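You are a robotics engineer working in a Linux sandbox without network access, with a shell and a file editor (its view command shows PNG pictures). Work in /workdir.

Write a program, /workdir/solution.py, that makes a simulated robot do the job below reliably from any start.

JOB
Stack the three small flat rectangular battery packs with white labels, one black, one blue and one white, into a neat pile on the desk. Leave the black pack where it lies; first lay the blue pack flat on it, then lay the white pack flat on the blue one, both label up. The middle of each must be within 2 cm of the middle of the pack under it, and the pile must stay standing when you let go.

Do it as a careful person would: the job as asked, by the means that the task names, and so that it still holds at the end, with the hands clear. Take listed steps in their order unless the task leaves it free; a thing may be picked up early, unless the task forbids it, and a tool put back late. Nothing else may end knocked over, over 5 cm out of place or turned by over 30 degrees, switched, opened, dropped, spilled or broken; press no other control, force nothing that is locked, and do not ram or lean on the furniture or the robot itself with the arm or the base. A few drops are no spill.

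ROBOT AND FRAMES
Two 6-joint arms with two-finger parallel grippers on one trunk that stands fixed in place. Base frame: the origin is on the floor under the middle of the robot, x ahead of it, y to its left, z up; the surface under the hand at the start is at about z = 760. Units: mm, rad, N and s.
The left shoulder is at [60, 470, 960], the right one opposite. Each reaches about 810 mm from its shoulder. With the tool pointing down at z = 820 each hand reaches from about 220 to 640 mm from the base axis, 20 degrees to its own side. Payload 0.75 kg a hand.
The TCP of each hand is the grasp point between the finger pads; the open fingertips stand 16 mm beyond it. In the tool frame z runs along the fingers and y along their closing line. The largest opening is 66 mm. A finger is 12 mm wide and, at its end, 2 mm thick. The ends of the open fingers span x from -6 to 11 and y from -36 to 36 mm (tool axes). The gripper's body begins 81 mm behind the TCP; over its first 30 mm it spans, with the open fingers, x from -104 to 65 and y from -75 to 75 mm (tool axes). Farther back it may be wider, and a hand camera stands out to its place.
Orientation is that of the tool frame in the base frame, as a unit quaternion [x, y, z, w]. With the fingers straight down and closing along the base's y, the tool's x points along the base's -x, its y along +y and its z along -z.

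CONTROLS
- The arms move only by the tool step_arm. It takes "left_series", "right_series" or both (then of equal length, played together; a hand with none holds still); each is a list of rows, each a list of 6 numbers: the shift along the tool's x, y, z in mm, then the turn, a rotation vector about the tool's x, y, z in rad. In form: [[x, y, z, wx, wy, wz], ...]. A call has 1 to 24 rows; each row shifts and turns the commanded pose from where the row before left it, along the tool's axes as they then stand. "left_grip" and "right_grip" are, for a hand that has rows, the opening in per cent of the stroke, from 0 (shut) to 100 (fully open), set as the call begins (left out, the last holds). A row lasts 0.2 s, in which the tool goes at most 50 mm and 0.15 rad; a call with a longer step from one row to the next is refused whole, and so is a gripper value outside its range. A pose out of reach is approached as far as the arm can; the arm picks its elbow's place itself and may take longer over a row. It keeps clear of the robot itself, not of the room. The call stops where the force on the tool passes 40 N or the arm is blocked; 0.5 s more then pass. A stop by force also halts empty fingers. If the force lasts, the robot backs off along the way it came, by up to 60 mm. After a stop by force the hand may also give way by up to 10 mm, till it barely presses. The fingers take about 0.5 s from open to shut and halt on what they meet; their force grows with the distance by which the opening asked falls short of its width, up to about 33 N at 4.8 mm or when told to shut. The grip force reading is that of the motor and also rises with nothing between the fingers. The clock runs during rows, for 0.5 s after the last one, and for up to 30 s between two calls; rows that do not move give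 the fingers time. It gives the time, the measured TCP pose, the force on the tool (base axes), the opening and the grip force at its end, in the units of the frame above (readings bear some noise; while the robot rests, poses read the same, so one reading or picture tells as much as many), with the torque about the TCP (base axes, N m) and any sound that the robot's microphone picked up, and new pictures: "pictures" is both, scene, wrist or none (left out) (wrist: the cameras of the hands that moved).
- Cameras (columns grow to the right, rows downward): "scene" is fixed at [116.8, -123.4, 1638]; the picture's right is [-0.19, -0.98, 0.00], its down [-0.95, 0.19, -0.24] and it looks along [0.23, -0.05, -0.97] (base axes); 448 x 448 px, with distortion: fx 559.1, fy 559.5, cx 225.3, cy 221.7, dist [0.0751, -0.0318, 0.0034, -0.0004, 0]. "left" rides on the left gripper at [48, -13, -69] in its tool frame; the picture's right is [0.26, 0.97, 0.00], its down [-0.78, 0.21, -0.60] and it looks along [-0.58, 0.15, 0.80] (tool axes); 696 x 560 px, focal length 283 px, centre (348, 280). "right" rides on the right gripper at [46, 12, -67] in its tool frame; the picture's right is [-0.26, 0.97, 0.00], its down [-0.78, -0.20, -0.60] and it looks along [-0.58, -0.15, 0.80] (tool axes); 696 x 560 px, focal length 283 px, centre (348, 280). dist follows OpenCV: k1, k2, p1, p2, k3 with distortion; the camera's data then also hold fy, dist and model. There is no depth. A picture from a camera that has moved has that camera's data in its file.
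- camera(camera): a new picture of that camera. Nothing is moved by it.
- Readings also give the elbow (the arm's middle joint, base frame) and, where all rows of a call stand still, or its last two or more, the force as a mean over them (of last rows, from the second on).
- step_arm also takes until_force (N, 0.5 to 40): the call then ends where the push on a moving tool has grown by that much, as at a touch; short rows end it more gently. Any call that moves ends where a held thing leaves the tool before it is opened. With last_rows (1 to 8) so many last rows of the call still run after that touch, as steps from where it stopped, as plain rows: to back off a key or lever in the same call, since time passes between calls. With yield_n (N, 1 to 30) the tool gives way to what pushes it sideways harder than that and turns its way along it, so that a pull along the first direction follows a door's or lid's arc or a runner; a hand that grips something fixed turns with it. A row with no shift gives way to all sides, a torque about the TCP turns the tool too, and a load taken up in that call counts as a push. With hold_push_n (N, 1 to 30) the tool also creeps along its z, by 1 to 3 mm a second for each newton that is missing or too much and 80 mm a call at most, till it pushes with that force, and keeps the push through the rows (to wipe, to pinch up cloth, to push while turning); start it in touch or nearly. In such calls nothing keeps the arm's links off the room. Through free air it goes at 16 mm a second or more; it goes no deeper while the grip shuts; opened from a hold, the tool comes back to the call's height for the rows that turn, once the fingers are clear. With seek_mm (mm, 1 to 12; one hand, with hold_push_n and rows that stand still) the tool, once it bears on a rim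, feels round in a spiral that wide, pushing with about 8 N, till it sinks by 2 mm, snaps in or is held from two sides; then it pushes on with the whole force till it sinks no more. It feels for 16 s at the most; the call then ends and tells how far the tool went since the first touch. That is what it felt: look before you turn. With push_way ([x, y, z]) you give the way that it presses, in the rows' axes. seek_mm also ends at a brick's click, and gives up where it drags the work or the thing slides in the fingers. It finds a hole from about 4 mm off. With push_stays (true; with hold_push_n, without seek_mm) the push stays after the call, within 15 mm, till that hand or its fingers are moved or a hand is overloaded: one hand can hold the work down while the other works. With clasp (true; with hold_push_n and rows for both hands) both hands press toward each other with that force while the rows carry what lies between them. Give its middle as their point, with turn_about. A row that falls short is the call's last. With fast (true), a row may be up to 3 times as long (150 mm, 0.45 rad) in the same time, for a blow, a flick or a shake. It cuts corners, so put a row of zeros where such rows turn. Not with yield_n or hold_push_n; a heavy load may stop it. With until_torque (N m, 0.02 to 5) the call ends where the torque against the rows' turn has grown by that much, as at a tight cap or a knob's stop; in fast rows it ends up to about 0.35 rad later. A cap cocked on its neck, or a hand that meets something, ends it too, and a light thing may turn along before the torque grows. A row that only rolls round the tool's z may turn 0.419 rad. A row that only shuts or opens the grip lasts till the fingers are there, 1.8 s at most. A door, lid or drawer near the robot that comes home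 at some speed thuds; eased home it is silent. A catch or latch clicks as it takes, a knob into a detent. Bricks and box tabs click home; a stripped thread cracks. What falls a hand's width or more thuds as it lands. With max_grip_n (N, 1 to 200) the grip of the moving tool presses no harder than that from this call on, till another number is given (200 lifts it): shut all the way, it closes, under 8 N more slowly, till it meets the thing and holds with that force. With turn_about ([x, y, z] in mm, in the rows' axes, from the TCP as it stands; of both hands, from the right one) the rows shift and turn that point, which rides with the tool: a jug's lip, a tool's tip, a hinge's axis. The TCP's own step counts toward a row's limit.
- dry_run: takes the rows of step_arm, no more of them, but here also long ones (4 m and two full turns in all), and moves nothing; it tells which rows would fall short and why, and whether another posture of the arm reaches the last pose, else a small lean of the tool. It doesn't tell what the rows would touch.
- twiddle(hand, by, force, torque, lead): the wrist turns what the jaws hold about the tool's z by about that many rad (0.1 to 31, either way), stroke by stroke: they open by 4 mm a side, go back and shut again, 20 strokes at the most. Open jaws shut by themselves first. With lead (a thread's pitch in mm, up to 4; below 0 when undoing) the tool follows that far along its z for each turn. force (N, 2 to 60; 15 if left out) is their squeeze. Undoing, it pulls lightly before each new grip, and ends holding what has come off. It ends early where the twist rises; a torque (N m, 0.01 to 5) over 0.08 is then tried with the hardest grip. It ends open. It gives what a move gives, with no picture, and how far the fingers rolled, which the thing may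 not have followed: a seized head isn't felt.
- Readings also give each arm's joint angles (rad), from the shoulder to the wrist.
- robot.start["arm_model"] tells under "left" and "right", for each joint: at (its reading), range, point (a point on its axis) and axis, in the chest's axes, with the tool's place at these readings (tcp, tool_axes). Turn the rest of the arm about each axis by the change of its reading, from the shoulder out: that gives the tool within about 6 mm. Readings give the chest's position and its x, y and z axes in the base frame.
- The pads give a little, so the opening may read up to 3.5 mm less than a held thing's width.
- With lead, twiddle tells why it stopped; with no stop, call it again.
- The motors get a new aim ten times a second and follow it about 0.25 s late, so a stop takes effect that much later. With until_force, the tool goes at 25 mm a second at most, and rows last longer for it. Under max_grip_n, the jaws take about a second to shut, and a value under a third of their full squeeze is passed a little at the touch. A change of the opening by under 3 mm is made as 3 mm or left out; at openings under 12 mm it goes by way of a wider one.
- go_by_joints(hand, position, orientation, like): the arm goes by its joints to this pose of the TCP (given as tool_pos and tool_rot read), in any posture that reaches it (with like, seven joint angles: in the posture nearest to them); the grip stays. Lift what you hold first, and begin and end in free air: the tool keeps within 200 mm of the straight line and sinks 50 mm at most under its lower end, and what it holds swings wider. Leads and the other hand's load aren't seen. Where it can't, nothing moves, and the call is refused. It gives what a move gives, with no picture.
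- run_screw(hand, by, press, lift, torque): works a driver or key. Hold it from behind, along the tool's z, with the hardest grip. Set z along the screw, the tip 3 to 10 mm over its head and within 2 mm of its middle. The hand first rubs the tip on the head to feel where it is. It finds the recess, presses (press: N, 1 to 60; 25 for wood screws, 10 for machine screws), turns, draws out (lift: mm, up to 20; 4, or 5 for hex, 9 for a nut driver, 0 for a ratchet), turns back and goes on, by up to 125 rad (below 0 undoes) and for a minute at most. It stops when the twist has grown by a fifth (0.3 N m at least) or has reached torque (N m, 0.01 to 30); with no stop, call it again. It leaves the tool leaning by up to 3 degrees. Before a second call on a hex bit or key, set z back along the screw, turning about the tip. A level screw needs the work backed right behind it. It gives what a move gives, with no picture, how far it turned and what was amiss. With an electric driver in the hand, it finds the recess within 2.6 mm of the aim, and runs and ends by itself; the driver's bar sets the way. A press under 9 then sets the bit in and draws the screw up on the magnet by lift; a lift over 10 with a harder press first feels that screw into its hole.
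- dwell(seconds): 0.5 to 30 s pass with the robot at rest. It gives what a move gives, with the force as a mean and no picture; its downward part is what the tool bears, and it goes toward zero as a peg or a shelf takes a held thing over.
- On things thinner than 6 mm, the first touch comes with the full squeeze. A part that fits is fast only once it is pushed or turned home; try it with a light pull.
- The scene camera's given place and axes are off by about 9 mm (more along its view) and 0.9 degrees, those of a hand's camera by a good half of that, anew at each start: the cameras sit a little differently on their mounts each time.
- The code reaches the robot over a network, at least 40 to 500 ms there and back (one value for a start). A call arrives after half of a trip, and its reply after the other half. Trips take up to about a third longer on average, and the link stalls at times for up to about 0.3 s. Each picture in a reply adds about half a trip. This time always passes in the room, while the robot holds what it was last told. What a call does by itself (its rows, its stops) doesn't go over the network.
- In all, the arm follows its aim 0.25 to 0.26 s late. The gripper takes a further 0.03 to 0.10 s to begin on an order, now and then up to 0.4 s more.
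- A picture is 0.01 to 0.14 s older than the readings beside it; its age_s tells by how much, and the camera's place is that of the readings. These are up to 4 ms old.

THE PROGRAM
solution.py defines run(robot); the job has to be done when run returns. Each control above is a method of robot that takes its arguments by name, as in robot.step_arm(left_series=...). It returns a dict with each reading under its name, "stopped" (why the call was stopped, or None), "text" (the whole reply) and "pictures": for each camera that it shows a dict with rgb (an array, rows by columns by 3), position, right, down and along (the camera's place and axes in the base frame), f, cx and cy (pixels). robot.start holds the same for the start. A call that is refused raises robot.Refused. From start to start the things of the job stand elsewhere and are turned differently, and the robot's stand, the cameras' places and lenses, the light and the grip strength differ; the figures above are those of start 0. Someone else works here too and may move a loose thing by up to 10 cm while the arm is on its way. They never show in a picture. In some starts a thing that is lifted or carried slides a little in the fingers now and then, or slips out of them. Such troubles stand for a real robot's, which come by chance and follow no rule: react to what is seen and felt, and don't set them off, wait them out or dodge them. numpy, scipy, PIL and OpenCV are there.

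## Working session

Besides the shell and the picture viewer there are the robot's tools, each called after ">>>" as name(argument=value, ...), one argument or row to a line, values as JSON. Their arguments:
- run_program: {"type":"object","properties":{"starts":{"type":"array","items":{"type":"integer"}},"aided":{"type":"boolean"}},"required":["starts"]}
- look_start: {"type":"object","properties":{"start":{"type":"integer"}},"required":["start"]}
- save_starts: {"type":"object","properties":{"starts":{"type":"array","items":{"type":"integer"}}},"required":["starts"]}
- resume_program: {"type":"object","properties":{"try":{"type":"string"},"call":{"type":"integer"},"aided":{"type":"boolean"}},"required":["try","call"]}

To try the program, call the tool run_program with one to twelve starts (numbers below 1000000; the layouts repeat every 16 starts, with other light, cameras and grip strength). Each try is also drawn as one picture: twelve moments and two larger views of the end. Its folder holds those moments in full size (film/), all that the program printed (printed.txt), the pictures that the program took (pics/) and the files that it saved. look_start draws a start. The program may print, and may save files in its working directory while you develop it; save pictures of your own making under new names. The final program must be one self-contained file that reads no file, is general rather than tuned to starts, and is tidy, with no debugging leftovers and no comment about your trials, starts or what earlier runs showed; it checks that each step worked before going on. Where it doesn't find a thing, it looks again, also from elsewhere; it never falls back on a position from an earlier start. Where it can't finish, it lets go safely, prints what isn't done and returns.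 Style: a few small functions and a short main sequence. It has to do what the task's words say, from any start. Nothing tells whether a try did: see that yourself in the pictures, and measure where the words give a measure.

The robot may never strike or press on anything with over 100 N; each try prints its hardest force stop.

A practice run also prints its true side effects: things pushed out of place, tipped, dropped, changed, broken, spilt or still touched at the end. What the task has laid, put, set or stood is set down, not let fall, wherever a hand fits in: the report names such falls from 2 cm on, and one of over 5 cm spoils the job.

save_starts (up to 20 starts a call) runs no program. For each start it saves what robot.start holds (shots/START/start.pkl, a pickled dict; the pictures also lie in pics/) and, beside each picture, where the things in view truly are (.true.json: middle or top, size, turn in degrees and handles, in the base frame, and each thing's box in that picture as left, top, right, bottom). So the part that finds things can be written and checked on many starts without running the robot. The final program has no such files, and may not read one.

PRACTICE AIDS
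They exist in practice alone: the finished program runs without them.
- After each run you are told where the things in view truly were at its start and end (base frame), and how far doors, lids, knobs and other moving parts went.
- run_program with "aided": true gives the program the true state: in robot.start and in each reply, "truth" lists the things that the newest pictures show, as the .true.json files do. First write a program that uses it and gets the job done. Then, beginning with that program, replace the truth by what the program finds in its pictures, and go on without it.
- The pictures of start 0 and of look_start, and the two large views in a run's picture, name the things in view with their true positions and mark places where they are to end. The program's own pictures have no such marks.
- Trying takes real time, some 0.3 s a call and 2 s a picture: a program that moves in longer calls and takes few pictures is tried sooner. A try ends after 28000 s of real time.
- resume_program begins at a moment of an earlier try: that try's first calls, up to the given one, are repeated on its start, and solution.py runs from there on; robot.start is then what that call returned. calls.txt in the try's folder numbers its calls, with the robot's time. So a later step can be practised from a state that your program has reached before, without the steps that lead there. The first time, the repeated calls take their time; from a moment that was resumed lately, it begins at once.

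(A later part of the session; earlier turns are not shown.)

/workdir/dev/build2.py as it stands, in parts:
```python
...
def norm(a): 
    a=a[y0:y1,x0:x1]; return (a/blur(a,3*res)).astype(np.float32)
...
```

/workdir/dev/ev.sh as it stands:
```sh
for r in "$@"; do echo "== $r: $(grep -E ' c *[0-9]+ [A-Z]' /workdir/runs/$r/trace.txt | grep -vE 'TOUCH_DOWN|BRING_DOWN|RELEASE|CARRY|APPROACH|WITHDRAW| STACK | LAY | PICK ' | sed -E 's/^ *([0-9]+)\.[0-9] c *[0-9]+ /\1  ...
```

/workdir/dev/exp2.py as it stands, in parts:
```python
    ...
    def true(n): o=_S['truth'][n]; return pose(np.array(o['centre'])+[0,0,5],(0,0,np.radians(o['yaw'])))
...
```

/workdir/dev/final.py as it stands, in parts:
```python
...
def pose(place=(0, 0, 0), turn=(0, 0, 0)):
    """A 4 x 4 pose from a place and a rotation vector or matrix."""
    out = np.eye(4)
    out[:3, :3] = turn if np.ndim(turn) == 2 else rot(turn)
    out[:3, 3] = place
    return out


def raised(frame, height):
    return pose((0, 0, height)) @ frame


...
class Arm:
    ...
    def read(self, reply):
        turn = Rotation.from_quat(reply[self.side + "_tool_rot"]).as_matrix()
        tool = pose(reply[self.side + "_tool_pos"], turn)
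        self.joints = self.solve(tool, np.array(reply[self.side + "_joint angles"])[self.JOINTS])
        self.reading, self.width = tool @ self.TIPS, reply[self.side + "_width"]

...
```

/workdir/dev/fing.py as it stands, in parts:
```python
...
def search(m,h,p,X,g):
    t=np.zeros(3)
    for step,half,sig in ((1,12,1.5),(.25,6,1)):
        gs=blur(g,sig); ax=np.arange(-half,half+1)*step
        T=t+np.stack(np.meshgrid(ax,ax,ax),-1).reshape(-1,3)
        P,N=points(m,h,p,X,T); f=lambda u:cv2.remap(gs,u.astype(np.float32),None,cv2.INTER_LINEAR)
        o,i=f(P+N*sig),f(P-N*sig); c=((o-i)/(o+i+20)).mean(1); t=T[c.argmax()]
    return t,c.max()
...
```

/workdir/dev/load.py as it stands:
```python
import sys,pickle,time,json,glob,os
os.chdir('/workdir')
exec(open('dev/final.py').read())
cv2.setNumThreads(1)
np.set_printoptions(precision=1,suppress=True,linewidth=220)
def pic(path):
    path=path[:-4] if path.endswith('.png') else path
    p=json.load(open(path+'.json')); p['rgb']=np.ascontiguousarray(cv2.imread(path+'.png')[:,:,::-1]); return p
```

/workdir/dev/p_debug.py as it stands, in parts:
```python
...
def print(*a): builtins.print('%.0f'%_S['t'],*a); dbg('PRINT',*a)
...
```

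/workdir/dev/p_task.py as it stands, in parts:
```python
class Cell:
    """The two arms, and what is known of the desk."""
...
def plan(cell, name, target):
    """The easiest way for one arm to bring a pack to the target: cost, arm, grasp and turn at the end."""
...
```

>>> run_program(
  starts=[16,17,18,19,20,21,22,23,24,25,26,27],
  aided=true,
)

```text
start 16: the program ran to its end; ended at 351 s after 147 calls; force stops 0; side effects: none; picture: runs/019_start16/film.png
truly, at the start (base frame, mm): blue cell pack middle [354.0, -5.0, 765.0], turned -70.0 degrees; black cell pack middle [370.0, -114.0, 765.0], turned 30.0 degrees; white cell pack middle [453.0, -217.0, 765.0], turned -120.0 degrees; black precision screwdriver middle [647.0, 163.0, 769.0], turned 161.0 degrees; foam swab middle [662.0, 25.0, 763.0], turned -8.0 degrees; green thumbstick board middle [640.0, -95.0, 772.0], turned -85.0 degrees; silicone heat mat middle [638.0, -88.0, 761.0], turned -88.0 degrees; soldering iron middle [655.0, -280.0, 798.0], turned 90.0 degrees; cleaning cloth middle [608.0, -452.0, 761.0], its own corners [[526.0, -373.0, 761.0], [529.0, -530.0, 761.0], [686.0, -529.0, 761.0], [683.0, -372.0, 761.0]], 100% lying open; grey-faced rumble motor middle [689.0, 218.0, 772.0], turned -86.0 degrees; red battery lead middle [714.0, 212.0, 794.0]; soldering iron cord middle [621.0, -218.0, 766.0]; pouch battery middle [697.0, 245.0, 773.0], turned -62.0 degrees; work mat middle [703.0, 247.0, 761.0], turned -90.0 degrees; soldering iron stand middle [673.0, -280.0, 782.0], turned -90.0 degrees; right trigger middle [763.0, 173.0, 800.0], turned to -0.0 degrees (shut 0.0, open 18.0)
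truly, at the end (base frame, mm): blue cell pack middle [370.0, -114.0, 775.0], turned 30.0 degrees; black cell pack middle [370.0, -114.0, 765.0], turned 30.0 degrees; white cell pack middle [371.0, -118.0, 785.0], turned 29.0 degrees; screw dish middle [615.0, 485.0, 772.0], turned -90.0 degrees; cleaning cloth middle [608.0, -452.0, 761.0], its own corners [[526.0, -373.0, 761.0], [529.0, -530.0, 761.0], [686.0, -529.0, 761.0], [683.0, -372.0, 761.0]], 100% lying open; soldering iron middle [655.0, -280.0, 798.0], turned 90.0 degrees
truly, parts that move: right trigger turns from 0 (shut) to 18 (open) degrees: -0 at the start, -0 to -0 on the way, -0 at the end; soldering temperature dial turns from 0 (shut) to 250 (open) degrees: 130 at the start, 130 to 130 on the way, 130 at the end; soldering station switch slides from 0 (shut) to 10 (open) mm: 0 at the start, 0 to 0 on the way, 0 at the end
350 The pile stands: black, blue, white.

start 17: the program ran to its end; ended at 496 s after 270 calls; force stops 0; side effects: none; picture: runs/019_start17/film.png
truly, at the start (base frame, mm): blue cell pack middle [395.0, 190.0, 765.0], turned -70.0 degrees; black cell pack middle [424.0, 60.0, 765.0], turned 166.0 degrees; white cell pack middle [305.0, -138.0, 765.0], turned -120.0 degrees; black precision screwdriver middle [597.0, 163.0, 769.0], turned 161.0 degrees; grey-faced rumble motor middle [639.0, 218.0, 772.0], turned -86.0 degrees; pouch battery middle [647.0, 245.0, 773.0], turned -62.0 degrees; red battery lead middle [664.0, 212.0, 794.0]; silver-faced rumble motor middle [661.0, 269.0, 772.0], turned -94.0 degrees; work mat middle [653.0, 247.0, 761.0], turned -90.0 degrees; screw dish middle [565.0, 485.0, 772.0], turned -90.0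 degrees; opened game controller middle [691.0, 229.0, 792.0], turned -107.0 degrees; inner thumbstick middle [691.0, 248.0, 771.0], turned to 0.0 degrees (shut 0.0, open 22.0); blue pry tool middle [691.0, 370.0, 764.0], turned -83.0 degrees; right trigger middle [713.0, 173.0, 800.0], turned to -0.0 degrees (shut 0.0, open 18.0); green thumbstick board middle [590.0, -95.0, 772.0], turned -85.0 degrees; silicone heat mat middle [588.0, -88.0, 761.0], turned -88.0 degrees
truly, at the end (base frame, mm): blue cell pack middle [424.0, 61.0, 775.0], turned 167.0 degrees; black cell pack middle [424.0, 60.0, 765.0], turned 166.0 degrees; white cell pack middle [425.0, 62.0, 785.0], turned 167.0 degrees; cleaning cloth middle [558.0, -452.0, 761.0], its own corners [[476.0, -373.0, 761.0], [479.0, -530.0, 761.0], [636.0, -529.0, 761.0], [633.0, -372.0, 761.0]], 100% lying open; screw dish middle [565.0, 485.0, 772.0], turned -90.0 degrees; soldering iron middle [605.0, -280.0, 798.0], turned 90.0 degrees; soldering iron cord middle [571.0, -218.0, 766.0]; soldering iron stand middle [623.0, -280.0, 782.0], turned -90.0 degrees; used thumb cap middle [670.0, -425.0, 770.0], turned -90.0 degrees
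truly, parts that move: inner thumbstick turns from 0 (shut) to 22 (open) degrees: 0 at the start, 0 to 0 on the way, 0 at the end; right trigger turns from 0 (shut) to 18 (open) degrees: -0 at the start, -0 to -0 on the way, -0 at the end; soldering temperature dial turns from 0 (shut) to 250 (open) degrees: 130 at the start, 130 to 130 on the way, 130 at the end; right bumper button slides from 0 (shut) to 1 (open) mm: -0 at the start, -0 to -0 on the way, -0 at the end; outer thumbstick turns from 0 (shut) to 22 (open) degrees: 0 at the start, 0 to 0 on the way, 0 at the end; soldering station switch slides from 0 (shut) to 10 (open) mm: 0 at the start, 0 to 0 on the way, 0 at the end
496 The pile stands: black, blue, white.

start 18: the program ran to its end; ended at 488 s after 260 calls; force stops 0; side effects: none; picture: runs/019_start18/film.png
truly, at the start (base frame, mm): blue cell pack middle [362.0, 149.0, 765.0], turned -70.0 degrees; black cell pack middle [492.0, -56.0, 765.0], turned -76.0 degrees; white cell pack middle [369.0, 22.0, 765.0], turned -120.0 degrees; black precision screwdriver middle [597.0, 213.0, 769.0], turned 161.0 degrees; soldering iron cord middle [571.0, -168.0, 766.0]; soldering iron middle [605.0, -230.0, 798.0], turned 90.0 degrees; green thumbstick board middle [590.0, -45.0, 772.0], turned -85.0 degrees; silicone heat mat middle [588.0, -38.0, 761.0], turned -88.0 degrees; grey-faced rumble motor middle [639.0, 268.0, 772.0], turned -86.0 degrees; foam swab middle [612.0, 75.0, 763.0], turned -8.0 degrees; pouch battery middle [647.0, 295.0, 773.0], turned -62.0 degrees; soldering iron stand middle [622.0, -230.0, 782.0], turned -90.0 degrees; work mat middle [653.0, 297.0, 761.0], turned -90.0 degrees; silver-faced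 rumble motor middle [661.0, 318.0, 772.0], turned -94.0 degrees; opened game controller middle [691.0, 279.0, 792.0], turned -107.0 degrees; right trigger middle [713.0, 223.0, 800.0], turned to -0.0 degrees (shut 0.0, open 18.0)
truly, at the end (base frame, mm): blue cell pack middle [492.0, -54.0, 775.0], turned -77.0 degrees; black cell pack middle [492.0, -56.0, 765.0], turned -76.0 degrees; white cell pack middle [490.0, -53.0, 785.0], turned -77.0 degrees; cleaning cloth middle [558.0, -402.0, 761.0], its own corners [[476.0, -323.0, 761.0], [479.0, -480.0, 761.0], [636.0, -480.0, 761.0], [633.0, -322.0, 761.0]], 100% lying open; soldering iron middle [605.0, -230.0, 798.0], turned 90.0 degrees; black precision screwdriver middle [597.0, 213.0, 769.0], turned 161.0 degrees; pouch battery middle [647.0, 295.0, 773.0], turned -62.0 degrees; grey-faced rumble motor middle [639.0, 268.0, 772.0], turned -86.0 degrees; soldering iron cord middle [571.0, -168.0, 766.0]; silver-faced rumble motor middle [661.0, 318.0, 772.0], turned -94.0 degrees; used thumb cap middle [670.0, -375.0, 770.0], turned -90.0 degrees
truly, parts that move: right trigger turns from 0 (shut) to 18 (open) degrees: -0 at the start, -0 to -0 on the way, -0 at the end; soldering temperature dial turns from 0 (shut) to 250 (open) degrees: 130 at the start, 130 to 130 on the way, 130 at the end; soldering station switch slides from 0 (shut) to 10 (open) mm: 0 at the start, 0 to 0 on the way, 0 at the end; outer thumbstick turns from 0 (shut) to 22 (open) degrees: 0 at the start, 0 to 0 on the way, 0 at the end
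488 The pile stands: black, blue, white.

start 19: the program ran to its end; ended at 341 s after 190 calls; force stops 0; side effects: none; picture: runs/019_start19/film.png
truly, at the start (base frame, mm): blue cell pack middle [366.0, 119.0, 765.0], turned -70.0 degrees; black cell pack middle [402.0, -142.0, 765.0], turned 34.0 degrees; white cell pack middle [324.0, -178.0, 765.0], turned -120.0 degrees; soldering iron middle [655.0, -330.0, 798.0], turned 90.0 degrees; soldering iron cord middle [621.0, -268.0, 766.0]; green thumbstick board middle [640.0, -145.0, 772.0], turned -85.0 degrees; silicone heat mat middle [638.0, -138.0, 761.0], turned -88.0 degrees; black precision screwdriver middle [647.0, 113.0, 769.0], turned 161.0 degrees; soldering iron stand middle [673.0, -330.0, 782.0], turned -90.0 degrees; soldering temperature dial middle [733.0, -200.0, 780.0], turned to 130.0 degrees (shut 0.0, open 250.0); grey-faced rumble motor middle [689.0, 168.0, 772.0], turned -86.0 degrees; soldering station switch middle [765.0, -215.0, 833.0], slid to 0.0 (shut 0.0, open 10.0); cleaning cloth middle [608.0, -502.0, 761.0], its own corners [[526.0, -423.0, 761.0], [529.0, -580.0, 761.0], [686.0, -579.0, 761.0], [683.0, -422.0, 761.0]], 100% lying open; red battery lead middle [714.0, 162.0, 794.0]; pouch battery middle [697.0, 195.0, 773.0], turned -62.0 degrees; work mat middle [703.0, 197.0, 761.0], turned -90.0 degrees
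truly, at the end (base frame, mm): blue cell pack middle [403.0, -143.0, 775.0], turned 34.0 degrees; black cell pack middle [402.0, -142.0, 765.0], turned 35.0 degrees; white cell pack middle [403.0, -143.0, 785.0], turned -146.0 degrees; cleaning cloth middle [608.0, -502.0, 761.0], its own corners [[526.0, -423.0, 761.0], [529.0, -580.0, 761.0], [686.0, -579.0, 761.0], [683.0, -422.0, 761.0]], 100% lying open; soldering iron middle [655.0, -330.0, 798.0], turned 90.0 degrees; soldering iron cord middle [621.0, -268.0, 766.0]
truly, parts that move: soldering temperature dial turns from 0 (shut) to 250 (open) degrees: 130 at the start, 130 to 130 on the way, 130 at the end; soldering station switch slides from 0 (shut) to 10 (open) mm: 0 at the start, 0 to 0 on the way, 0 at the end; inner thumbstick turns from 0 (shut) to 22 (open) degrees: 0 at the start, 0 to 0 on the way, 0 at the end; right trigger turns from 0 (shut) to 18 (open) degrees: -0 at the start, -0 to -0 on the way, -0 at the end; outer thumbstick turns from 0 (shut) to 22 (open) degrees: 0 at the start, 0 to 0 on the way, 0 at the end
341 The pile stands: black, blue, white.

start 20: the program ran to its end; ended at 373 s after 195 calls; force stops 0; side effects: none; picture: runs/019_start20/film.png
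truly, at the start (base frame, mm): blue cell pack middle [383.0, 196.0, 765.0], turned -70.0 degrees; black cell pack middle [403.0, -116.0, 765.0], turned 147.0 degrees; white cell pack middle [314.0, -88.0, 765.0], turned -120.0 degrees; black precision screwdriver middle [547.0, 213.0, 769.0], turned 161.0 degrees; soldering iron middle [555.0, -230.0, 798.0], turned 90.0 degrees; soldering iron cord middle [521.0, -168.0, 766.0]; green thumbstick board middle [540.0, -45.0, 772.0], turned -85.0 degrees; foam swab middle [562.0, 75.0, 763.0], turned -8.0 degrees; silicone heat mat middle [538.0, -38.0, 761.0], turned -88.0 degrees; soldering iron stand middle [573.0, -230.0, 782.0], turned -90.0 degrees; grey-faced rumble motor middle [589.0, 268.0, 772.0], turned -86.0 degrees; red battery lead middle [614.0, 262.0, 794.0]; soldering station switch middle [665.0, -115.0, 833.0], slid to 0.0 (shut 0.0, open 10.0); pouch battery middle [597.0, 295.0, 773.0], turned -62.0 degrees; soldering temperature dial middle [633.0, -100.0, 780.0], turned to 130.0 degrees (shut 0.0, open 250.0); right trigger middle [663.0, 223.0, 800.0], turned to -0.0 degrees (shut 0.0, open 18.0)
truly, at the end (base frame, mm): blue cell pack middle [404.0, -116.0, 775.0], turned 147.0 degrees; black cell pack middle [403.0, -116.0, 765.0], turned 147.0 degrees; white cell pack middle [404.0, -116.0, 785.0], turned 147.0 degrees; cleaning cloth middle [508.0, -402.0, 761.0], its own corners [[426.0, -323.0, 761.0], [429.0, -480.0, 761.0], [586.0, -479.0, 761.0], [583.0, -322.0, 761.0]], 100% lying open; soldering iron middle [555.0, -230.0, 798.0], turned 90.0 degrees; used thumb cap middle [620.0, -375.0, 770.0], turned -90.0 degrees; pouch battery middle [597.0, 295.0, 773.0], turned -62.0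 degrees; grey-faced rumble motor middle [589.0, 268.0, 772.0], turned -86.0 degrees; silver-faced rumble motor middle [611.0, 319.0, 772.0], turned -94.0 degrees; black precision screwdriver middle [547.0, 213.0, 769.0], turned 161.0 degrees; soldering iron cord middle [521.0, -168.0, 766.0]; work mat middle [603.0, 297.0, 761.0], turned -90.0 degrees; soldering iron stand middle [573.0, -230.0, 782.0], turned -90.0 degrees; white direction pad middle [630.0, -435.0, 764.0], turned -70.0 degrees; red battery lead middle [614.0, 262.0, 794.0]; used thumb cap middle [630.0, -330.0, 770.0], turned -90.0 degrees
truly, parts that move: soldering station switch slides from 0 (shut) to 10 (open) mm: 0 at the start, 0 to 0 on the way, 0 at the end; soldering temperature dial turns from 0 (shut) to 250 (open) degrees: 130 at the start, 130 to 130 on the way, 130 at the end; right trigger turns from 0 (shut) to 18 (open) degrees: -0 at the start, -0 to -0 on the way, -0 at the end; inner thumbstick turns from 0 (shut) to 22 (open) degrees: 0 at the start, 0 to 0 on the way, 0 at the end; right bumper button slides from 0 (shut) to 1 (open) mm: -0 at the start, -0 to -0 on the way, -0 at the end; outer thumbstick turns from 0 (shut) to 22 (open) degrees: 0 at the start, 0 to 0 on the way, 0 at the end
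373 The pile stands: black, blue, white.

start 21: the program ran to its end; ended at 405 s after 209 calls; force stops 0; side effects: none; picture: runs/019_start21/film.png
truly, at the start (base frame, mm): blue cell pack middle [354.0, 211.0, 765.0], turned -70.0 degrees; black cell pack middle [433.0, -14.0, 765.0], turned -172.0 degrees; white cell pack middle [370.0, -151.0, 765.0], turned -120.0 degrees; black precision screwdriver middle [597.0, 163.0, 769.0], turned 161.0 degrees; grey-faced rumble motor middle [639.0, 218.0, 772.0], turned -86.0 degrees; foam swab middle [612.0, 25.0, 763.0], turned -8.0 degrees; pouch battery middle [647.0, 245.0, 773.0], turned -62.0 degrees; green thumbstick board middle [590.0, -95.0, 772.0], turned -85.0 degrees; silicone heat mat middle [588.0, -88.0, 761.0], turned -88.0 degrees; work mat middle [653.0, 247.0, 761.0], turned -90.0 degrees; soldering iron cord middle [571.0, -218.0, 766.0]; silver-faced rumble motor middle [661.0, 268.0, 772.0], turned -94.0 degrees; opened game controller middle [691.0, 229.0, 792.0], turned -107.0 degrees; right trigger middle [713.0, 173.0, 800.0], turned to -0.0 degrees (shut 0.0, open 18.0); soldering iron middle [605.0, -280.0, 798.0], turned 90.0 degrees; inner thumbstick middle [691.0, 248.0, 771.0], turned to 0.0 degrees (shut 0.0, open 22.0)
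truly, at the end (base frame, mm): blue cell pack middle [434.0, -13.0, 775.0], turned -172.0 degrees; black cell pack middle [433.0, -14.0, 765.0], turned -172.0 degrees; white cell pack middle [435.0, -12.0, 785.0], turned -172.0 degrees; cleaning cloth middle [558.0, -452.0, 761.0], its own corners [[476.0, -373.0, 761.0], [479.0, -530.0, 761.0], [636.0, -530.0, 761.0], [633.0, -372.0, 761.0]], 100% lying open; soldering iron middle [605.0, -280.0, 798.0], turned 90.0 degrees; soldering iron cord middle [571.0, -218.0, 766.0]; soldering iron stand middle [622.0, -280.0, 782.0], turned -90.0 degrees; used thumb cap middle [670.0, -425.0, 770.0], turned -90.0 degrees
truly, parts that move: right trigger turns from 0 (shut) to 18 (open) degrees: -0 at the start, -0 to -0 on the way, -0 at the end; inner thumbstick turns from 0 (shut) to 22 (open) degrees: 0 at the start, 0 to 0 on the way, 0 at the end; right bumper button slides from 0 (shut) to 1 (open) mm: -0 at the start, -0 to -0 on the way, -0 at the end; soldering temperature dial turns from 0 (shut) to 250 (open) degrees: 130 at the start, 130 to 130 on the way, 130 at the end; soldering station switch slides from 0 (shut) to 10 (open) mm: 0 at the start, 0 to 0 on the way, 0 at the end; outer thumbstick turns from 0 (shut) to 22 (open) degrees: 0 at the start, 0 to 0 on the way, 0 at the end; fume fan switch slides from 0 (shut) to 10 (open) mm: 0 at the start, 0 to 0 on the way, 0 at the end
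405 The pile stands: black, blue, white.

start 22: the program ran to its end; ended at 503 s after 235 calls; force stops 0; side effects: none; picture: runs/019_start22/film.png
truly, at the start (base frame, mm): blue cell pack middle [473.0, 119.0, 765.0], turned -70.0 degrees; black cell pack middle [463.0, 23.0, 765.0], turned 153.0 degrees; white cell pack middle [509.0, -158.0, 765.0], turned -120.0 degrees; soldering iron middle [655.0, -230.0, 798.0], turned 90.0 degrees; soldering iron cord middle [621.0, -168.0, 766.0]; black precision screwdriver middle [647.0, 213.0, 769.0], turned 161.0 degrees; green thumbstick board middle [640.0, -45.0, 772.0], turned -85.0 degrees; silicone heat mat middle [638.0, -38.0, 761.0], turned -88.0 degrees; soldering iron stand middle [672.0, -230.0, 782.0], turned -90.0 degrees; grey-faced rumble motor middle [689.0, 268.0, 772.0], turned -86.0 degrees; cleaning cloth middle [608.0, -402.0, 761.0], its own corners [[526.0, -323.0, 761.0], [529.0, -480.0, 761.0], [686.0, -480.0, 761.0], [683.0, -322.0, 761.0]], 100% lying open; foam swab middle [662.0, 75.0, 763.0], turned -8.0 degrees; pouch battery middle [697.0, 295.0, 773.0], turned -62.0 degrees; soldering temperature dial middle [733.0, -100.0, 780.0], turned to 130.0 degrees (shut 0.0, open 250.0); work mat middle [703.0, 297.0, 761.0], turned -90.0 degrees; soldering station switch middle [765.0, -115.0, 833.0], slid to 0.0 (shut 0.0, open 10.0)
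truly, at the end (base frame, mm): blue cell pack middle [462.0, 21.0, 775.0], turned -26.0 degrees; black cell pack middle [463.0, 23.0, 765.0], turned 153.0 degrees; white cell pack middle [464.0, 23.0, 785.0], turned -27.0 degrees; cleaning cloth middle [608.0, -402.0, 761.0], its own corners [[526.0, -323.0, 761.0], [529.0, -480.0, 761.0], [686.0, -480.0, 761.0], [683.0, -322.0, 761.0]], 100% lying open; soldering iron middle [655.0, -230.0, 798.0], turned 90.0 degrees
truly, parts that move: soldering temperature dial turns from 0 (shut) to 250 (open) degrees: 130 at the start, 130 to 130 on the way, 130 at the end; soldering station switch slides from 0 (shut) to 10 (open) mm: 0 at the start, 0 to 0 on the way, 0 at the end; right trigger turns from 0 (shut) to 18 (open) degrees: -0 at the start, -0 to -0 on the way, -0 at the end; inner thumbstick turns from 0 (shut) to 22 (open) degrees: 0 at the start, 0 to 0 on the way, 0 at the end; right bumper button slides from 0 (shut) to 1 (open) mm: -0 at the start, -0 to -0 on the way, -0 at the end
503 The pile stands: black, blue, white.

start 23: the program ran to its end; ended at 343 s after 190 calls; force stops 0; side effects: none; picture: runs/019_start23/film.png
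truly, at the start (base frame, mm): blue cell pack middle [376.0, 79.0, 765.0], turned -70.0 degrees; black cell pack middle [422.0, -81.0, 765.0], turned 41.0 degrees; white cell pack middle [457.0, -165.0, 765.0], turned -120.0 degrees; soldering iron middle [605.0, -380.0, 798.0], turned 90.0 degrees; soldering iron cord middle [571.0, -318.0, 766.0]; soldering iron stand middle [622.0, -380.0, 782.0], turned -90.0 degrees; green thumbstick board middle [590.0, -195.0, 772.0], turned -85.0 degrees; silicone heat mat middle [588.0, -188.0, 761.0], turned -88.0 degrees; soldering station switch middle [715.0, -265.0, 833.0], slid to 0.0 (shut 0.0, open 10.0); soldering temperature dial middle [683.0, -250.0, 780.0], turned to 130.0 degrees (shut 0.0, open 250.0); cleaning cloth middle [558.0, -552.0, 761.0], its own corners [[476.0, -473.0, 761.0], [479.0, -630.0, 761.0], [636.0, -630.0, 761.0], [633.0, -472.0, 761.0]], 100% lying open; used thumb cap middle [680.0, -480.0, 770.0], turned -90.0 degrees; soldering station middle [750.0, -270.0, 795.0], turned -90.0 degrees; foam swab middle [612.0, -75.0, 763.0], turned -8.0 degrees; brass wool middle [765.0, -380.0, 775.0]; tip cleaner tin middle [765.0, -380.0, 771.0], turned -90.0 degrees
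truly, at the end (base frame, mm): blue cell pack middle [423.0, -81.0, 775.0], turned 42.0 degrees; black cell pack middle [422.0, -81.0, 765.0], turned 41.0 degrees; white cell pack middle [422.0, -81.0, 785.0], turned -138.0 degrees; soldering iron middle [605.0, -380.0, 798.0], turned 90.0 degrees; screw dish middle [565.0, 385.0, 772.0], turned -90.0 degrees; cleaning cloth middle [558.0, -552.0, 761.0], its own corners [[476.0, -473.0, 761.0], [479.0, -630.0, 761.0], [636.0, -630.0, 761.0], [633.0, -472.0, 761.0]], 100% lying open; soldering iron cord middle [571.0, -318.0, 766.0]; soldering iron stand middle [622.0, -380.0, 782.0], turned -90.0 degrees; green thumbstick board middle [590.0, -195.0, 772.0], turned -85.0 degrees; silicone heat mat middle [588.0, -188.0, 761.0], turned -88.0 degrees
truly, parts that move: soldering station switch slides from 0 (shut) to 10 (open) mm: 0 at the start, 0 to 0 on the way, 0 at the end; soldering temperature dial turns from 0 (shut) to 250 (open) degrees: 130 at the start, 130 to 130 on the way, 130 at the end; inner thumbstick turns from 0 (shut) to 22 (open) degrees: 0 at the start, 0 to 0 on the way, 0 at the end; right trigger turns from 0 (shut) to 18 (open) degrees: -0 at the start, -0 to -0 on the way, -0 at the end; outer thumbstick turns from 0 (shut) to 22 (open) degrees: 0 at the start, 0 to 0 on the way, 0 at the end; right bumper button slides from 0 (shut) to 1 (open) mm: -0 at the start, -0 to -0 on the way, -0 at the end
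343 The pile stands: black, blue, white.

start 24: the program ran to its end; ended at 350 s after 190 calls; force stops 0; side effects: none; picture: runs/019_start24/film.png
truly, at the start (base frame, mm): blue cell pack middle [356.0, 151.0, 765.0], turned -70.0 degrees; black cell pack middle [227.0, 63.0, 765.0], turned -29.0 degrees; white cell pack middle [421.0, -89.0, 765.0], turned -120.0 degrees; soldering iron cord middle [521.0, -168.0, 766.0]; green thumbstick board middle [540.0, -45.0, 772.0], turned -85.0 degrees; silicone heat mat middle [538.0, -38.0, 761.0], turned -88.0 degrees; soldering iron middle [555.0, -230.0, 798.0], turned 90.0 degrees; black precision screwdriver middle [547.0, 213.0, 769.0], turned 161.0 degrees; soldering iron stand middle [572.0, -230.0, 782.0], turned -90.0 degrees; soldering station switch middle [665.0, -115.0, 833.0], slid to 0.0 (shut 0.0, open 10.0); soldering temperature dial middle [633.0, -100.0, 780.0], turned to 130.0 degrees (shut 0.0, open 250.0); foam swab middle [562.0, 75.0, 763.0], turned -8.0 degrees; grey-faced rumble motor middle [589.0, 268.0, 772.0], turned -86.0 degrees; pouch battery middle [597.0, 295.0, 773.0], turned -62.0 degrees; work mat middle [603.0, 297.0, 761.0], turned -90.0 degrees; soldering station middle [700.0, -120.0, 795.0], turned -90.0 degrees
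truly, at the end (base frame, mm): blue cell pack middle [227.0, 64.0, 775.0], turned -29.0 degrees; white cell pack middle [228.0, 63.0, 785.0], turned 151.0 degrees; cleaning cloth middle [508.0, -402.0, 761.0], its own corners [[426.0, -323.0, 761.0], [429.0, -480.0, 761.0], [586.0, -480.0, 761.0], [583.0, -322.0, 761.0]], 100% lying open; soldering iron middle [555.0, -230.0, 798.0], turned 90.0 degrees; black precision screwdriver middle [547.0, 213.0, 769.0], turned 161.0 degrees; used thumb cap middle [620.0, -375.0, 770.0], turned -90.0 degrees; soldering iron cord middle [521.0, -168.0, 766.0]; work mat middle [603.0, 297.0, 761.0], turned -90.0 degrees; soldering iron stand middle [572.0, -230.0, 782.0], turned -90.0 degrees; white direction pad middle [630.0, -435.0, 764.0], turned -70.0 degrees; used thumb cap middle [630.0, -330.0, 770.0], turned -90.0 degrees
truly, parts that move: soldering station switch slides from 0 (shut) to 10 (open) mm: 0 at the start, 0 to 0 on the way, 0 at the end; soldering temperature dial turns from 0 (shut) to 250 (open) degrees: 130 at the start, 130 to 130 on the way, 130 at the end; right trigger turns from 0 (shut) to 18 (open) degrees: -0 at the start, -0 to -0 on the way, -0 at the end; inner thumbstick turns from 0 (shut) to 22 (open) degrees: 0 at the start, 0 to 0 on the way, 0 at the end; right bumper button slides from 0 (shut) to 1 (open) mm: -0 at the start, -0 to -0 on the way, -0 at the end; fume fan switch slides from 0 (shut) to 10 (open) mm: 0 at the start, 0 to 0 on the way, 0 at the end; outer thumbstick turns from 0 (shut) to 22 (open) degrees: 0 at the start, 0 to 0 on the way, 0 at the end
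350 The pile stands: black, blue, white.

start 25: the program ran to its end; ended at 341 s after 186 calls; force stops 0; side effects: none; picture: runs/019_start25/film.png
truly, at the start (base frame, mm): blue cell pack middle [487.0, 20.0, 765.0], turned -70.0 degrees; black cell pack middle [367.0, 15.0, 765.0], turned 137.0 degrees; white cell pack middle [408.0, -153.0, 765.0], turned -120.0 degrees; soldering iron middle [655.0, -280.0, 798.0], turned 90.0 degrees; soldering iron cord middle [621.0, -218.0, 766.0]; soldering iron stand middle [672.0, -280.0, 782.0], turned -90.0 degrees; green thumbstick board middle [640.0, -95.0, 772.0], turned -85.0 degrees; cleaning cloth middle [608.0, -452.0, 761.0], its own corners [[526.0, -373.0, 761.0], [529.0, -530.0, 761.0], [686.0, -530.0, 761.0], [683.0, -372.0, 761.0]], 100% lying open; silicone heat mat middle [638.0, -88.0, 761.0], turned -88.0 degrees; black precision screwdriver middle [647.0, 163.0, 769.0], turned 161.0 degrees; soldering station switch middle [765.0, -165.0, 833.0], slid to 0.0 (shut 0.0, open 10.0); soldering temperature dial middle [733.0, -150.0, 780.0], turned to 130.0 degrees (shut 0.0, open 250.0); used thumb cap middle [730.0, -380.0, 770.0], turned -90.0 degrees; grey-faced rumble motor middle [689.0, 218.0, 772.0], turned -86.0 degrees
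truly, at the end (base frame, mm): blue cell pack middle [368.0, 14.0, 775.0], turned -44.0 degrees; black cell pack middle [367.0, 15.0, 765.0], turned 137.0 degrees; white cell pack middle [368.0, 14.0, 785.0], turned -44.0 degrees; cleaning cloth middle [608.0, -452.0, 761.0], its own corners [[526.0, -373.0, 761.0], [529.0, -530.0, 761.0], [686.0, -530.0, 761.0], [683.0, -372.0, 761.0]], 100% lying open; soldering iron middle [655.0, -280.0, 798.0], turned 90.0 degrees
truly, parts that move: soldering station switch slides from 0 (shut) to 10 (open) mm: 0 at the start, 0 to 0 on the way, 0 at the end; soldering temperature dial turns from 0 (shut) to 250 (open) degrees: 130 at the start, 130 to 130 on the way, 130 at the end; right trigger turns from 0 (shut) to 18 (open) degrees: -0 at the start, -0 to -0 on the way, -0 at the end; right bumper button slides from 0 (shut) to 1 (open) mm: -0 at the start, -0 to -0 on the way, -0 at the end; outer thumbstick turns from 0 (shut) to 22 (open) degrees: 0 at the start, 0 to 0 on the way, 0 at the end
341 The pile stands: black, blue, white.

start 26: the program ran to its end; ended at 302 s after 157 calls; force stops 0; side effects: none; picture: runs/019_start26/film.png
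truly, at the start (base frame, mm): blue cell pack middle [361.0, 224.0, 765.0], turned -70.0 degrees; black cell pack middle [433.0, 154.0, 765.0], turned 149.0 degrees; white cell pack middle [259.0, -59.0, 765.0], turned -120.0 degrees; black precision screwdriver middle [547.0, 313.0, 769.0], turned 161.0 degrees; red battery lead middle [614.0, 362.0, 794.0]; grey-faced rumble motor middle [589.0, 368.0, 772.0], turned -86.0 degrees; pouch battery middle [597.0, 395.0, 773.0], turned -62.0 degrees; soldering iron middle [555.0, -130.0, 798.0], turned 90.0 degrees; soldering iron cord middle [521.0, -68.0, 766.0]; work mat middle [603.0, 397.0, 761.0], turned -90.0 degrees; silver-faced rumble motor middle [611.0, 418.0, 772.0], turned -94.0 degrees; opened game controller middle [641.0, 379.0, 792.0], turned -107.0 degrees; right trigger middle [663.0, 323.0, 800.0], turned to -0.0 degrees (shut 0.0, open 18.0); foam swab middle [563.0, 175.0, 763.0], turned -8.0 degrees; inner thumbstick middle [641.0, 398.0, 771.0], turned to 0.0 degrees (shut 0.0, open 22.0); green thumbstick board middle [540.0, 55.0, 772.0], turned -85.0 degrees
truly, at the end (base frame, mm): blue cell pack middle [433.0, 154.0, 775.0], turned 149.0 degrees; black cell pack middle [433.0, 154.0, 765.0], turned 149.0 degrees; white cell pack middle [434.0, 153.0, 785.0], turned 149.0 degrees; cleaning cloth middle [508.0, -302.0, 761.0], its own corners [[426.0, -223.0, 761.0], [429.0, -380.0, 761.0], [586.0, -380.0, 761.0], [583.0, -222.0, 761.0]], 100% lying open; black precision screwdriver middle [547.0, 313.0, 769.0], turned 161.0 degrees; grey-faced rumble motor middle [589.0, 368.0, 772.0], turned -86.0 degrees; pouch battery middle [597.0, 395.0, 773.0], turned -62.0 degrees; work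 mat middle [603.0, 397.0, 761.0], turned -90.0 degrees; silver-faced rumble motor middle [611.0, 418.0, 772.0], turned -94.0 degrees; opened game controller middle [641.0, 379.0, 792.0], turned -107.0 degrees; white direction pad middle [630.0, -335.0, 764.0], turned -70.0 degrees; used thumb cap middle [620.0, -275.0, 770.0], turned -90.0 degrees; soldering iron middle [555.0, -130.0, 798.0], turned 90.0 degrees; blue pry tool middle [641.0, 520.0, 764.0], turned -83.0 degrees; right trigger middle [663.0, 323.0, 800.0], turned to -0.0 degrees (shut 0.0, open 18.0); left trigger middle [691.0, 414.0, 799.0], turned to -0.0 degrees (shut 0.0, open 18.0)
truly, parts that move: right trigger turns from 0 (shut) to 18 (open) degrees: -0 at the start, -0 to -0 on the way, -0 at the end; inner thumbstick turns from 0 (shut) to 22 (open) degrees: 0 at the start, 0 to 0 on the way, 0 at the end; right bumper button slides from 0 (shut) to 1 (open) mm: -0 at the start, -0 to -0 on the way, -0 at the end; soldering temperature dial turns from 0 (shut) to 250 (open) degrees: 130 at the start, 130 to 130 on the way, 130 at the end; soldering station switch slides from 0 (shut) to 10 (open) mm: 0 at the start, 0 to 0 on the way, 0 at the end; outer thumbstick turns from 0 (shut) to 22 (open) degrees: 0 at the start, 0 to 0 on the way, 0 at the end; left trigger turns from 0 (shut) to 18 (open) degrees: -0 at the start, -0 to -0 on the way, -0 at the end
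302 The pile stands: black, blue, white.

start 27: the program ran to its end; ended at 294 s after 151 calls; force stops 0; side effects: none; picture: runs/019_start27/film.png
truly, at the start (base frame, mm): blue cell pack middle [267.0, 174.0, 765.0], turned -70.0 degrees; black cell pack middle [338.0, 97.0, 765.0], turned -134.0 degrees; white cell pack middle [334.0, -127.0, 765.0], turned -120.0 degrees; black precision screwdriver middle [597.0, 263.0, 769.0], turned 161.0 degrees; grey-faced rumble motor middle [639.0, 318.0, 772.0], turned -86.0 degrees; red battery lead middle [664.0, 312.0, 794.0]; pouch battery middle [647.0, 345.0, 773.0], turned -62.0 degrees; silver-faced rumble motor middle [661.0, 369.0, 772.0], turned -94.0 degrees; work mat middle [653.0, 347.0, 761.0], turned -90.0 degrees; opened game controller middle [691.0, 329.0, 792.0], turned -107.0 degrees; inner thumbstick middle [691.0, 348.0, 771.0], turned to 0.0 degrees (shut 0.0, open 22.0); right trigger middle [713.0, 273.0, 800.0], turned to -0.0 degrees (shut 0.0, open 18.0); right bumper button middle [718.0, 278.0, 783.0], slid to -0.0 (shut 0.0, open 1.0); left trigger middle [741.0, 365.0, 799.0], turned to -0.0 degrees (shut 0.0, open 18.0); screw dish middle [565.0, 585.0, 772.0], turned -90.0 degrees; blue pry tool middle [691.0, 470.0, 764.0], turned -83.0 degrees
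truly, at the end (base frame, mm): blue cell pack middle [337.0, 99.0, 775.0], turned -134.0 degrees; black cell pack middle [338.0, 97.0, 765.0], turned -134.0 degrees; white cell pack middle [338.0, 99.0, 785.0], turned -134.0 degrees; cleaning cloth middle [558.0, -352.0, 761.0], its own corners [[476.0, -273.0, 761.0], [479.0, -430.0, 761.0], [636.0, -429.0, 761.0], [633.0, -272.0, 761.0]], 100% lying open; black precision screwdriver middle [597.0, 263.0, 769.0], turned 161.0 degrees; soldering iron middle [605.0, -180.0, 798.0], turned 90.0 degrees; work mat middle [653.0, 347.0, 761.0], turned -90.0 degrees
truly, parts that move: inner thumbstick turns from 0 (shut) to 22 (open) degrees: 0 at the start, 0 to 0 on the way, 0 at the end; right trigger turns from 0 (shut) to 18 (open) degrees: -0 at the start, -0 to -0 on the way, -0 at the end; right bumper button slides from 0 (shut) to 1 (open) mm: -0 at the start, -0 to -0 on the way, -0 at the end; left trigger turns from 0 (shut) to 18 (open) degrees: -0 at the start, -0 to -0 on the way, -0 at the end; soldering temperature dial turns from 0 (shut) to 250 (open) degrees: 130 at the start, 130 to 130 on the way, 130 at the end; soldering station switch slides from 0 (shut) to 10 (open) mm: 0 at the start, 0 to 0 on the way, 0 at the end; outer thumbstick turns from 0 (shut) to 22 (open) degrees: 0 at the start, 0 to 0 on the way, 0 at the end
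294 The pile stands: black, blue, white.
```

```bash
cd /workdir && sh dev/ev.sh $(cd runs; ls -d 019_*) | sed -E 's/ (left|right) yaw[^|]*//g; s/[0-9]+ FIND [a-z]+\|//g; s/PRINT The pile.*//' ; cat > dev/slides.py <<'E'
import re,sys,glob,numpy as np
for f in sorted(sum([glob.glob('/workdir/runs/%s*/trace.txt'%a) for a in sys.argv[1:]],[])):
    held=None; out=[]; jumps=[]; last={}
    for l in open(f):
        if re.search(r'grip . 0 ',l): held='new'
        elif ' grip ' in l: held=None
        m=re.search(r'sight (.) (\w+) m\S+ n\d+ \[(.*?)\].*tilt(\S+) inhand \[(.*?)\] w (\S+)',l)
        if m:
            v=np.array(m.group(5).split(),float)
            if held is not None and v[2]>-3 and float(m.group(6))<60 and abs(v[0])<15 and abs(v[1])<8:
                if not isinstance(held,str) and np.linalg.norm(v-held)>1.2: out.append('%s:%s>%.1f'%(l.split()[0],np.round(v-held,1).tolist(),v[2]))
                held=v
            t=re.search(r'-true \[(.*?)\]',l)
            if t and held is None:
                P=np.array(m.group(3).split(),float)-np.array(t.group(1).split(),float)
    if out: print(f.split('/')[-2],' '.join(out))
E
python3 dev/slides.py 018 019
```

```text
== 019_start16: 70 PLAN blue cost 3.6|175 OK-blue|224 PLAN white cost 3.1|339 OK-white|350 
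== 019_start17: 58 PLAN blue cost 8.9|147 OK-blue|200 PLAN white cost 63.1|200 PUT_ASIDE white|211 PLAN white cost 0.2|277 PLAN white cost 8.8|353 REGRASP|408 REGRASP|485 OK-white|496 
== 019_start18: 61 PLAN blue cost inf|61 PUT_ASIDE blue|71 PLAN blue cost 2.6|147 PLAN blue cost 35.8|247 OK-blue|305 PLAN white cost 48.6|305 PUT_ASIDE white|315 PLAN white cost 12.1|382 PLAN white cost 36.7|475 OK-white|487 
== 019_start19: 55 PLAN blue cost inf|55 PUT_ASIDE blue|64 PLAN blue cost 7.7|130 PLAN blue cost 6.1|226 OK-blue|264 PLAN white cost 3.6|331 OK-white|340 
== 019_start20: 56 PLAN blue cost inf|56 PUT_ASIDE blue|65 PLAN blue cost 0.6|127 PLAN blue cost 2.5|237 OK-blue|279 PLAN white cost 1.8|362 OK-white|372 
== 019_start21: 61 PLAN blue cost 40.7|61 PUT_ASIDE blue|72 PLAN blue cost 1.7|149 PLAN blue cost 21.1|256 OK-blue|300 PLAN white cost 20.7|391 OK-white|404 
== 019_start22: 67 PLAN blue cost 24.0|155 OK-blue|218 PLAN white cost 59.2|218 PUT_ASIDE white|230 PLAN white cost 7.8|278 REGRASP|376 PLAN white cost 20.1|489 OK-white|502 
== 019_start23: 58 PLAN blue cost 48.2|58 PUT_ASIDE blue|68 PLAN blue cost 2.3|129 PLAN blue cost 2.5|229 OK-blue|269 PLAN white cost 3.6|332 OK-white|343 
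== 019_start24: 56 PLAN blue cost 21.3|125 OK-blue|176 PLAN white cost inf|176 PUT_ASIDE white|186 PLAN white cost 0.3|247 PLAN white cost 27.6|339 OK-white|349 
== 019_start25: 60 PLAN blue cost 32.2|133 OK-blue|186 PLAN white cost 27.5|263 REGRASP|329 OK-white|341 
== 019_start26: 56 PLAN blue cost 2.6|145 OK-blue|196 PLAN white cost 12.0|292 OK-white|302 
== 019_start27: 55 PLAN blue cost 4.0|132 OK-blue|184 PLAN white cost 24.9|280 OK-white|294 
018_start10 424.2:[-0.4, 0.0, -3.5]>5.1 474.4:[-0.1, 0.0, -1.8]>6.7
019_start17 251.6:[0.1, 0.0, -1.2]>8.7 257.1:[0.2, 0.0, -2.6]>6.1 259.6:[0.1, 0.0, -3.3]>2.8 345.9:[0.0, -0.1, -1.6]>7.6 353.6:[0.1, 0.1, -3.1]>4.5 408.4:[0.0, 0.0, -1.8]>6.8 420.7:[-0.0, 0.0, -3.0]>3.8
019_start22 274.1:[-0.3, 0.0, -1.8]>7.0 278.2:[-0.2, 0.0, -2.4]>4.6 355.1:[-0.1, 0.0, -1.8]>6.9
019_start25 263.5:[-0.4, 0.1, -3.3]>5.1
```

```bash
cd /workdir && cat > dev/moved.py <<'E'
import re,sys,glob,numpy as np
for f in sorted(sum([glob.glob('/workdir/runs/%s*/trace.txt'%a) for a in sys.argv[1:]],[])):
    last={}; held=None; out=[]
    for l in open(f):
        m=re.search(r' PICK (\w+)',l)
        if m: pick=m.group(1)
        if re.search(r'grip . 0 ',l): held=pick; last.pop(held,None)
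        elif ' grip ' in l: held=None
        m=re.search(r'sight (.) (\w+) m\S+ n\d+ \[(.*?)\].*-true \[(.*?)\]',l)
        if m and m.group(2)!=held:
            P=np.array(m.group(3).split(),float)-np.array(m.group(4).split(),float); n=m.group(2)
            if n in last and np.linalg.norm(P-last[n])>3: out.append('%s %s %s'%(l.split()[0],n,np.round(P-last[n])))
            last[n]=P
    if out: print(f.split('/')[-2],out)
E
python3 dev/moved.py 0
```

```text
010_start0 ['584.1 blue [-2.  5.  0.]']
011_start6 ['480.1 blue [3. 6. 0.]']
```

```bash
cd /workdir && cat > dev/moved.py <<'E'
import re,sys,glob,json,numpy as np
def layout(k):
    t={}
    for kk in range(k%16,60,16):
      for f in glob.glob('/workdir/shots/%d/pics/*.true.json'%kk):
        d=json.load(open(f)); d=d if isinstance(d,list) else d['things']
        for o in d:
            if o['name'].endswith('cell pack') and 'goal' not in o['name']: t[o['name'].split()[0]]=np.array(o['centre'])+[0,0,5]
    return t
for f in sorted(sum([glob.glob('/workdir/runs/%s*/trace.txt'%a) for a in sys.argv[1:]],[])):
    last=layout(int(f.split('/')[-2].split('start')[1])); held=None; out=[]; pick=None
    for l in open(f):
        m=re.search(r' PICK (\w+)',l)
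        if m: pick=m.group(1)
        if re.search(r'grip . 0 ',l): held=pick; last.pop(held,None)
        elif ' grip ' in l: held=None
        m=re.search(r'sight (.) (\w+) m\S+ n\d+ \[(.*?)\].*-true \[(.*?)\]',l)
        if m and m.group(2)!=held:
            P=np.array(m.group(3).split(),float)-np.array(m.group(4).split(),float); n=m.group(2)
            if n in last and np.linalg.norm(P-last[n])>3: out.append('%s %s %s'%(l.split()[0],n,np.round(P-last[n])))
            last[n]=P
    if out: print(f.split('/')[-2],out)
E
python3 dev/moved.py 0
```

```text
010_start0 ['584.1 blue [-2.  5.  0.]']
011_start6 ['480.1 blue [3. 6. 0.]']
```

```bash
cd /workdir && cat > dev/t_plan.py <<'E'
exec(open('/workdir/dev/load.py').read())
import pickle,sys
class Rb: start=pickle.load(open('/workdir/shots/0/start.pkl','rb'))
cell=Cell(Rb()); rng=np.random.default_rng(1)
def best(place):
    cell.packs={'blue':place}
    return plan(cell,'blue',raised(place,0))[0]
print('share of yaws with no way (pick and lay at the same place), by x (rows) and |y| (cols 0,20,..)')
for x in (190,200,210,220,460,480,490,500,510,520,530,540,560):
    print(x,' '.join('%3d'%(100*np.mean([best(pose((x,y,770),(0,0,a)))==np.inf for a in np.radians(range(0,180,15))])) for y in range(0,161,20)),' r=%.0f'%np.hypot(x-60,470))
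E
time python3 dev/t_plan.py
```

```text
share of yaws with no way (pick and lay at the same place), by x (rows) and |y| (cols 0,20,..)
190 100 100 100 100 100 100 100 100 100  r=488
200  50  50  50  50  50  50  50  50  50  r=490
210  16  16  16  16  16  16  16  16  16  r=493
220   0   0   0   0   0   0   0   0   0  r=496
460   0   0   0   0   0   0   0   0   0  r=617
480  16   0   0   0   0   0   0   0   0  r=630
490  16   0   0   0   0   0   0   0   0  r=637
500  50  16   0   0   0   0   0   0   0  r=644
510  83  16   0   0   0   0   0   0   0  r=651
520 100  50  16   0   0   0   0   0   0  r=658
530 100  83  16   0   0   0   0   0   0  r=665
540 100 100  50  16   0   0   0   0   0  r=672
560 100 100 100  66  33   0   0   0   0  r=686
real	0m21.965s
user	0m21.552s
sys	0m0.081s
```

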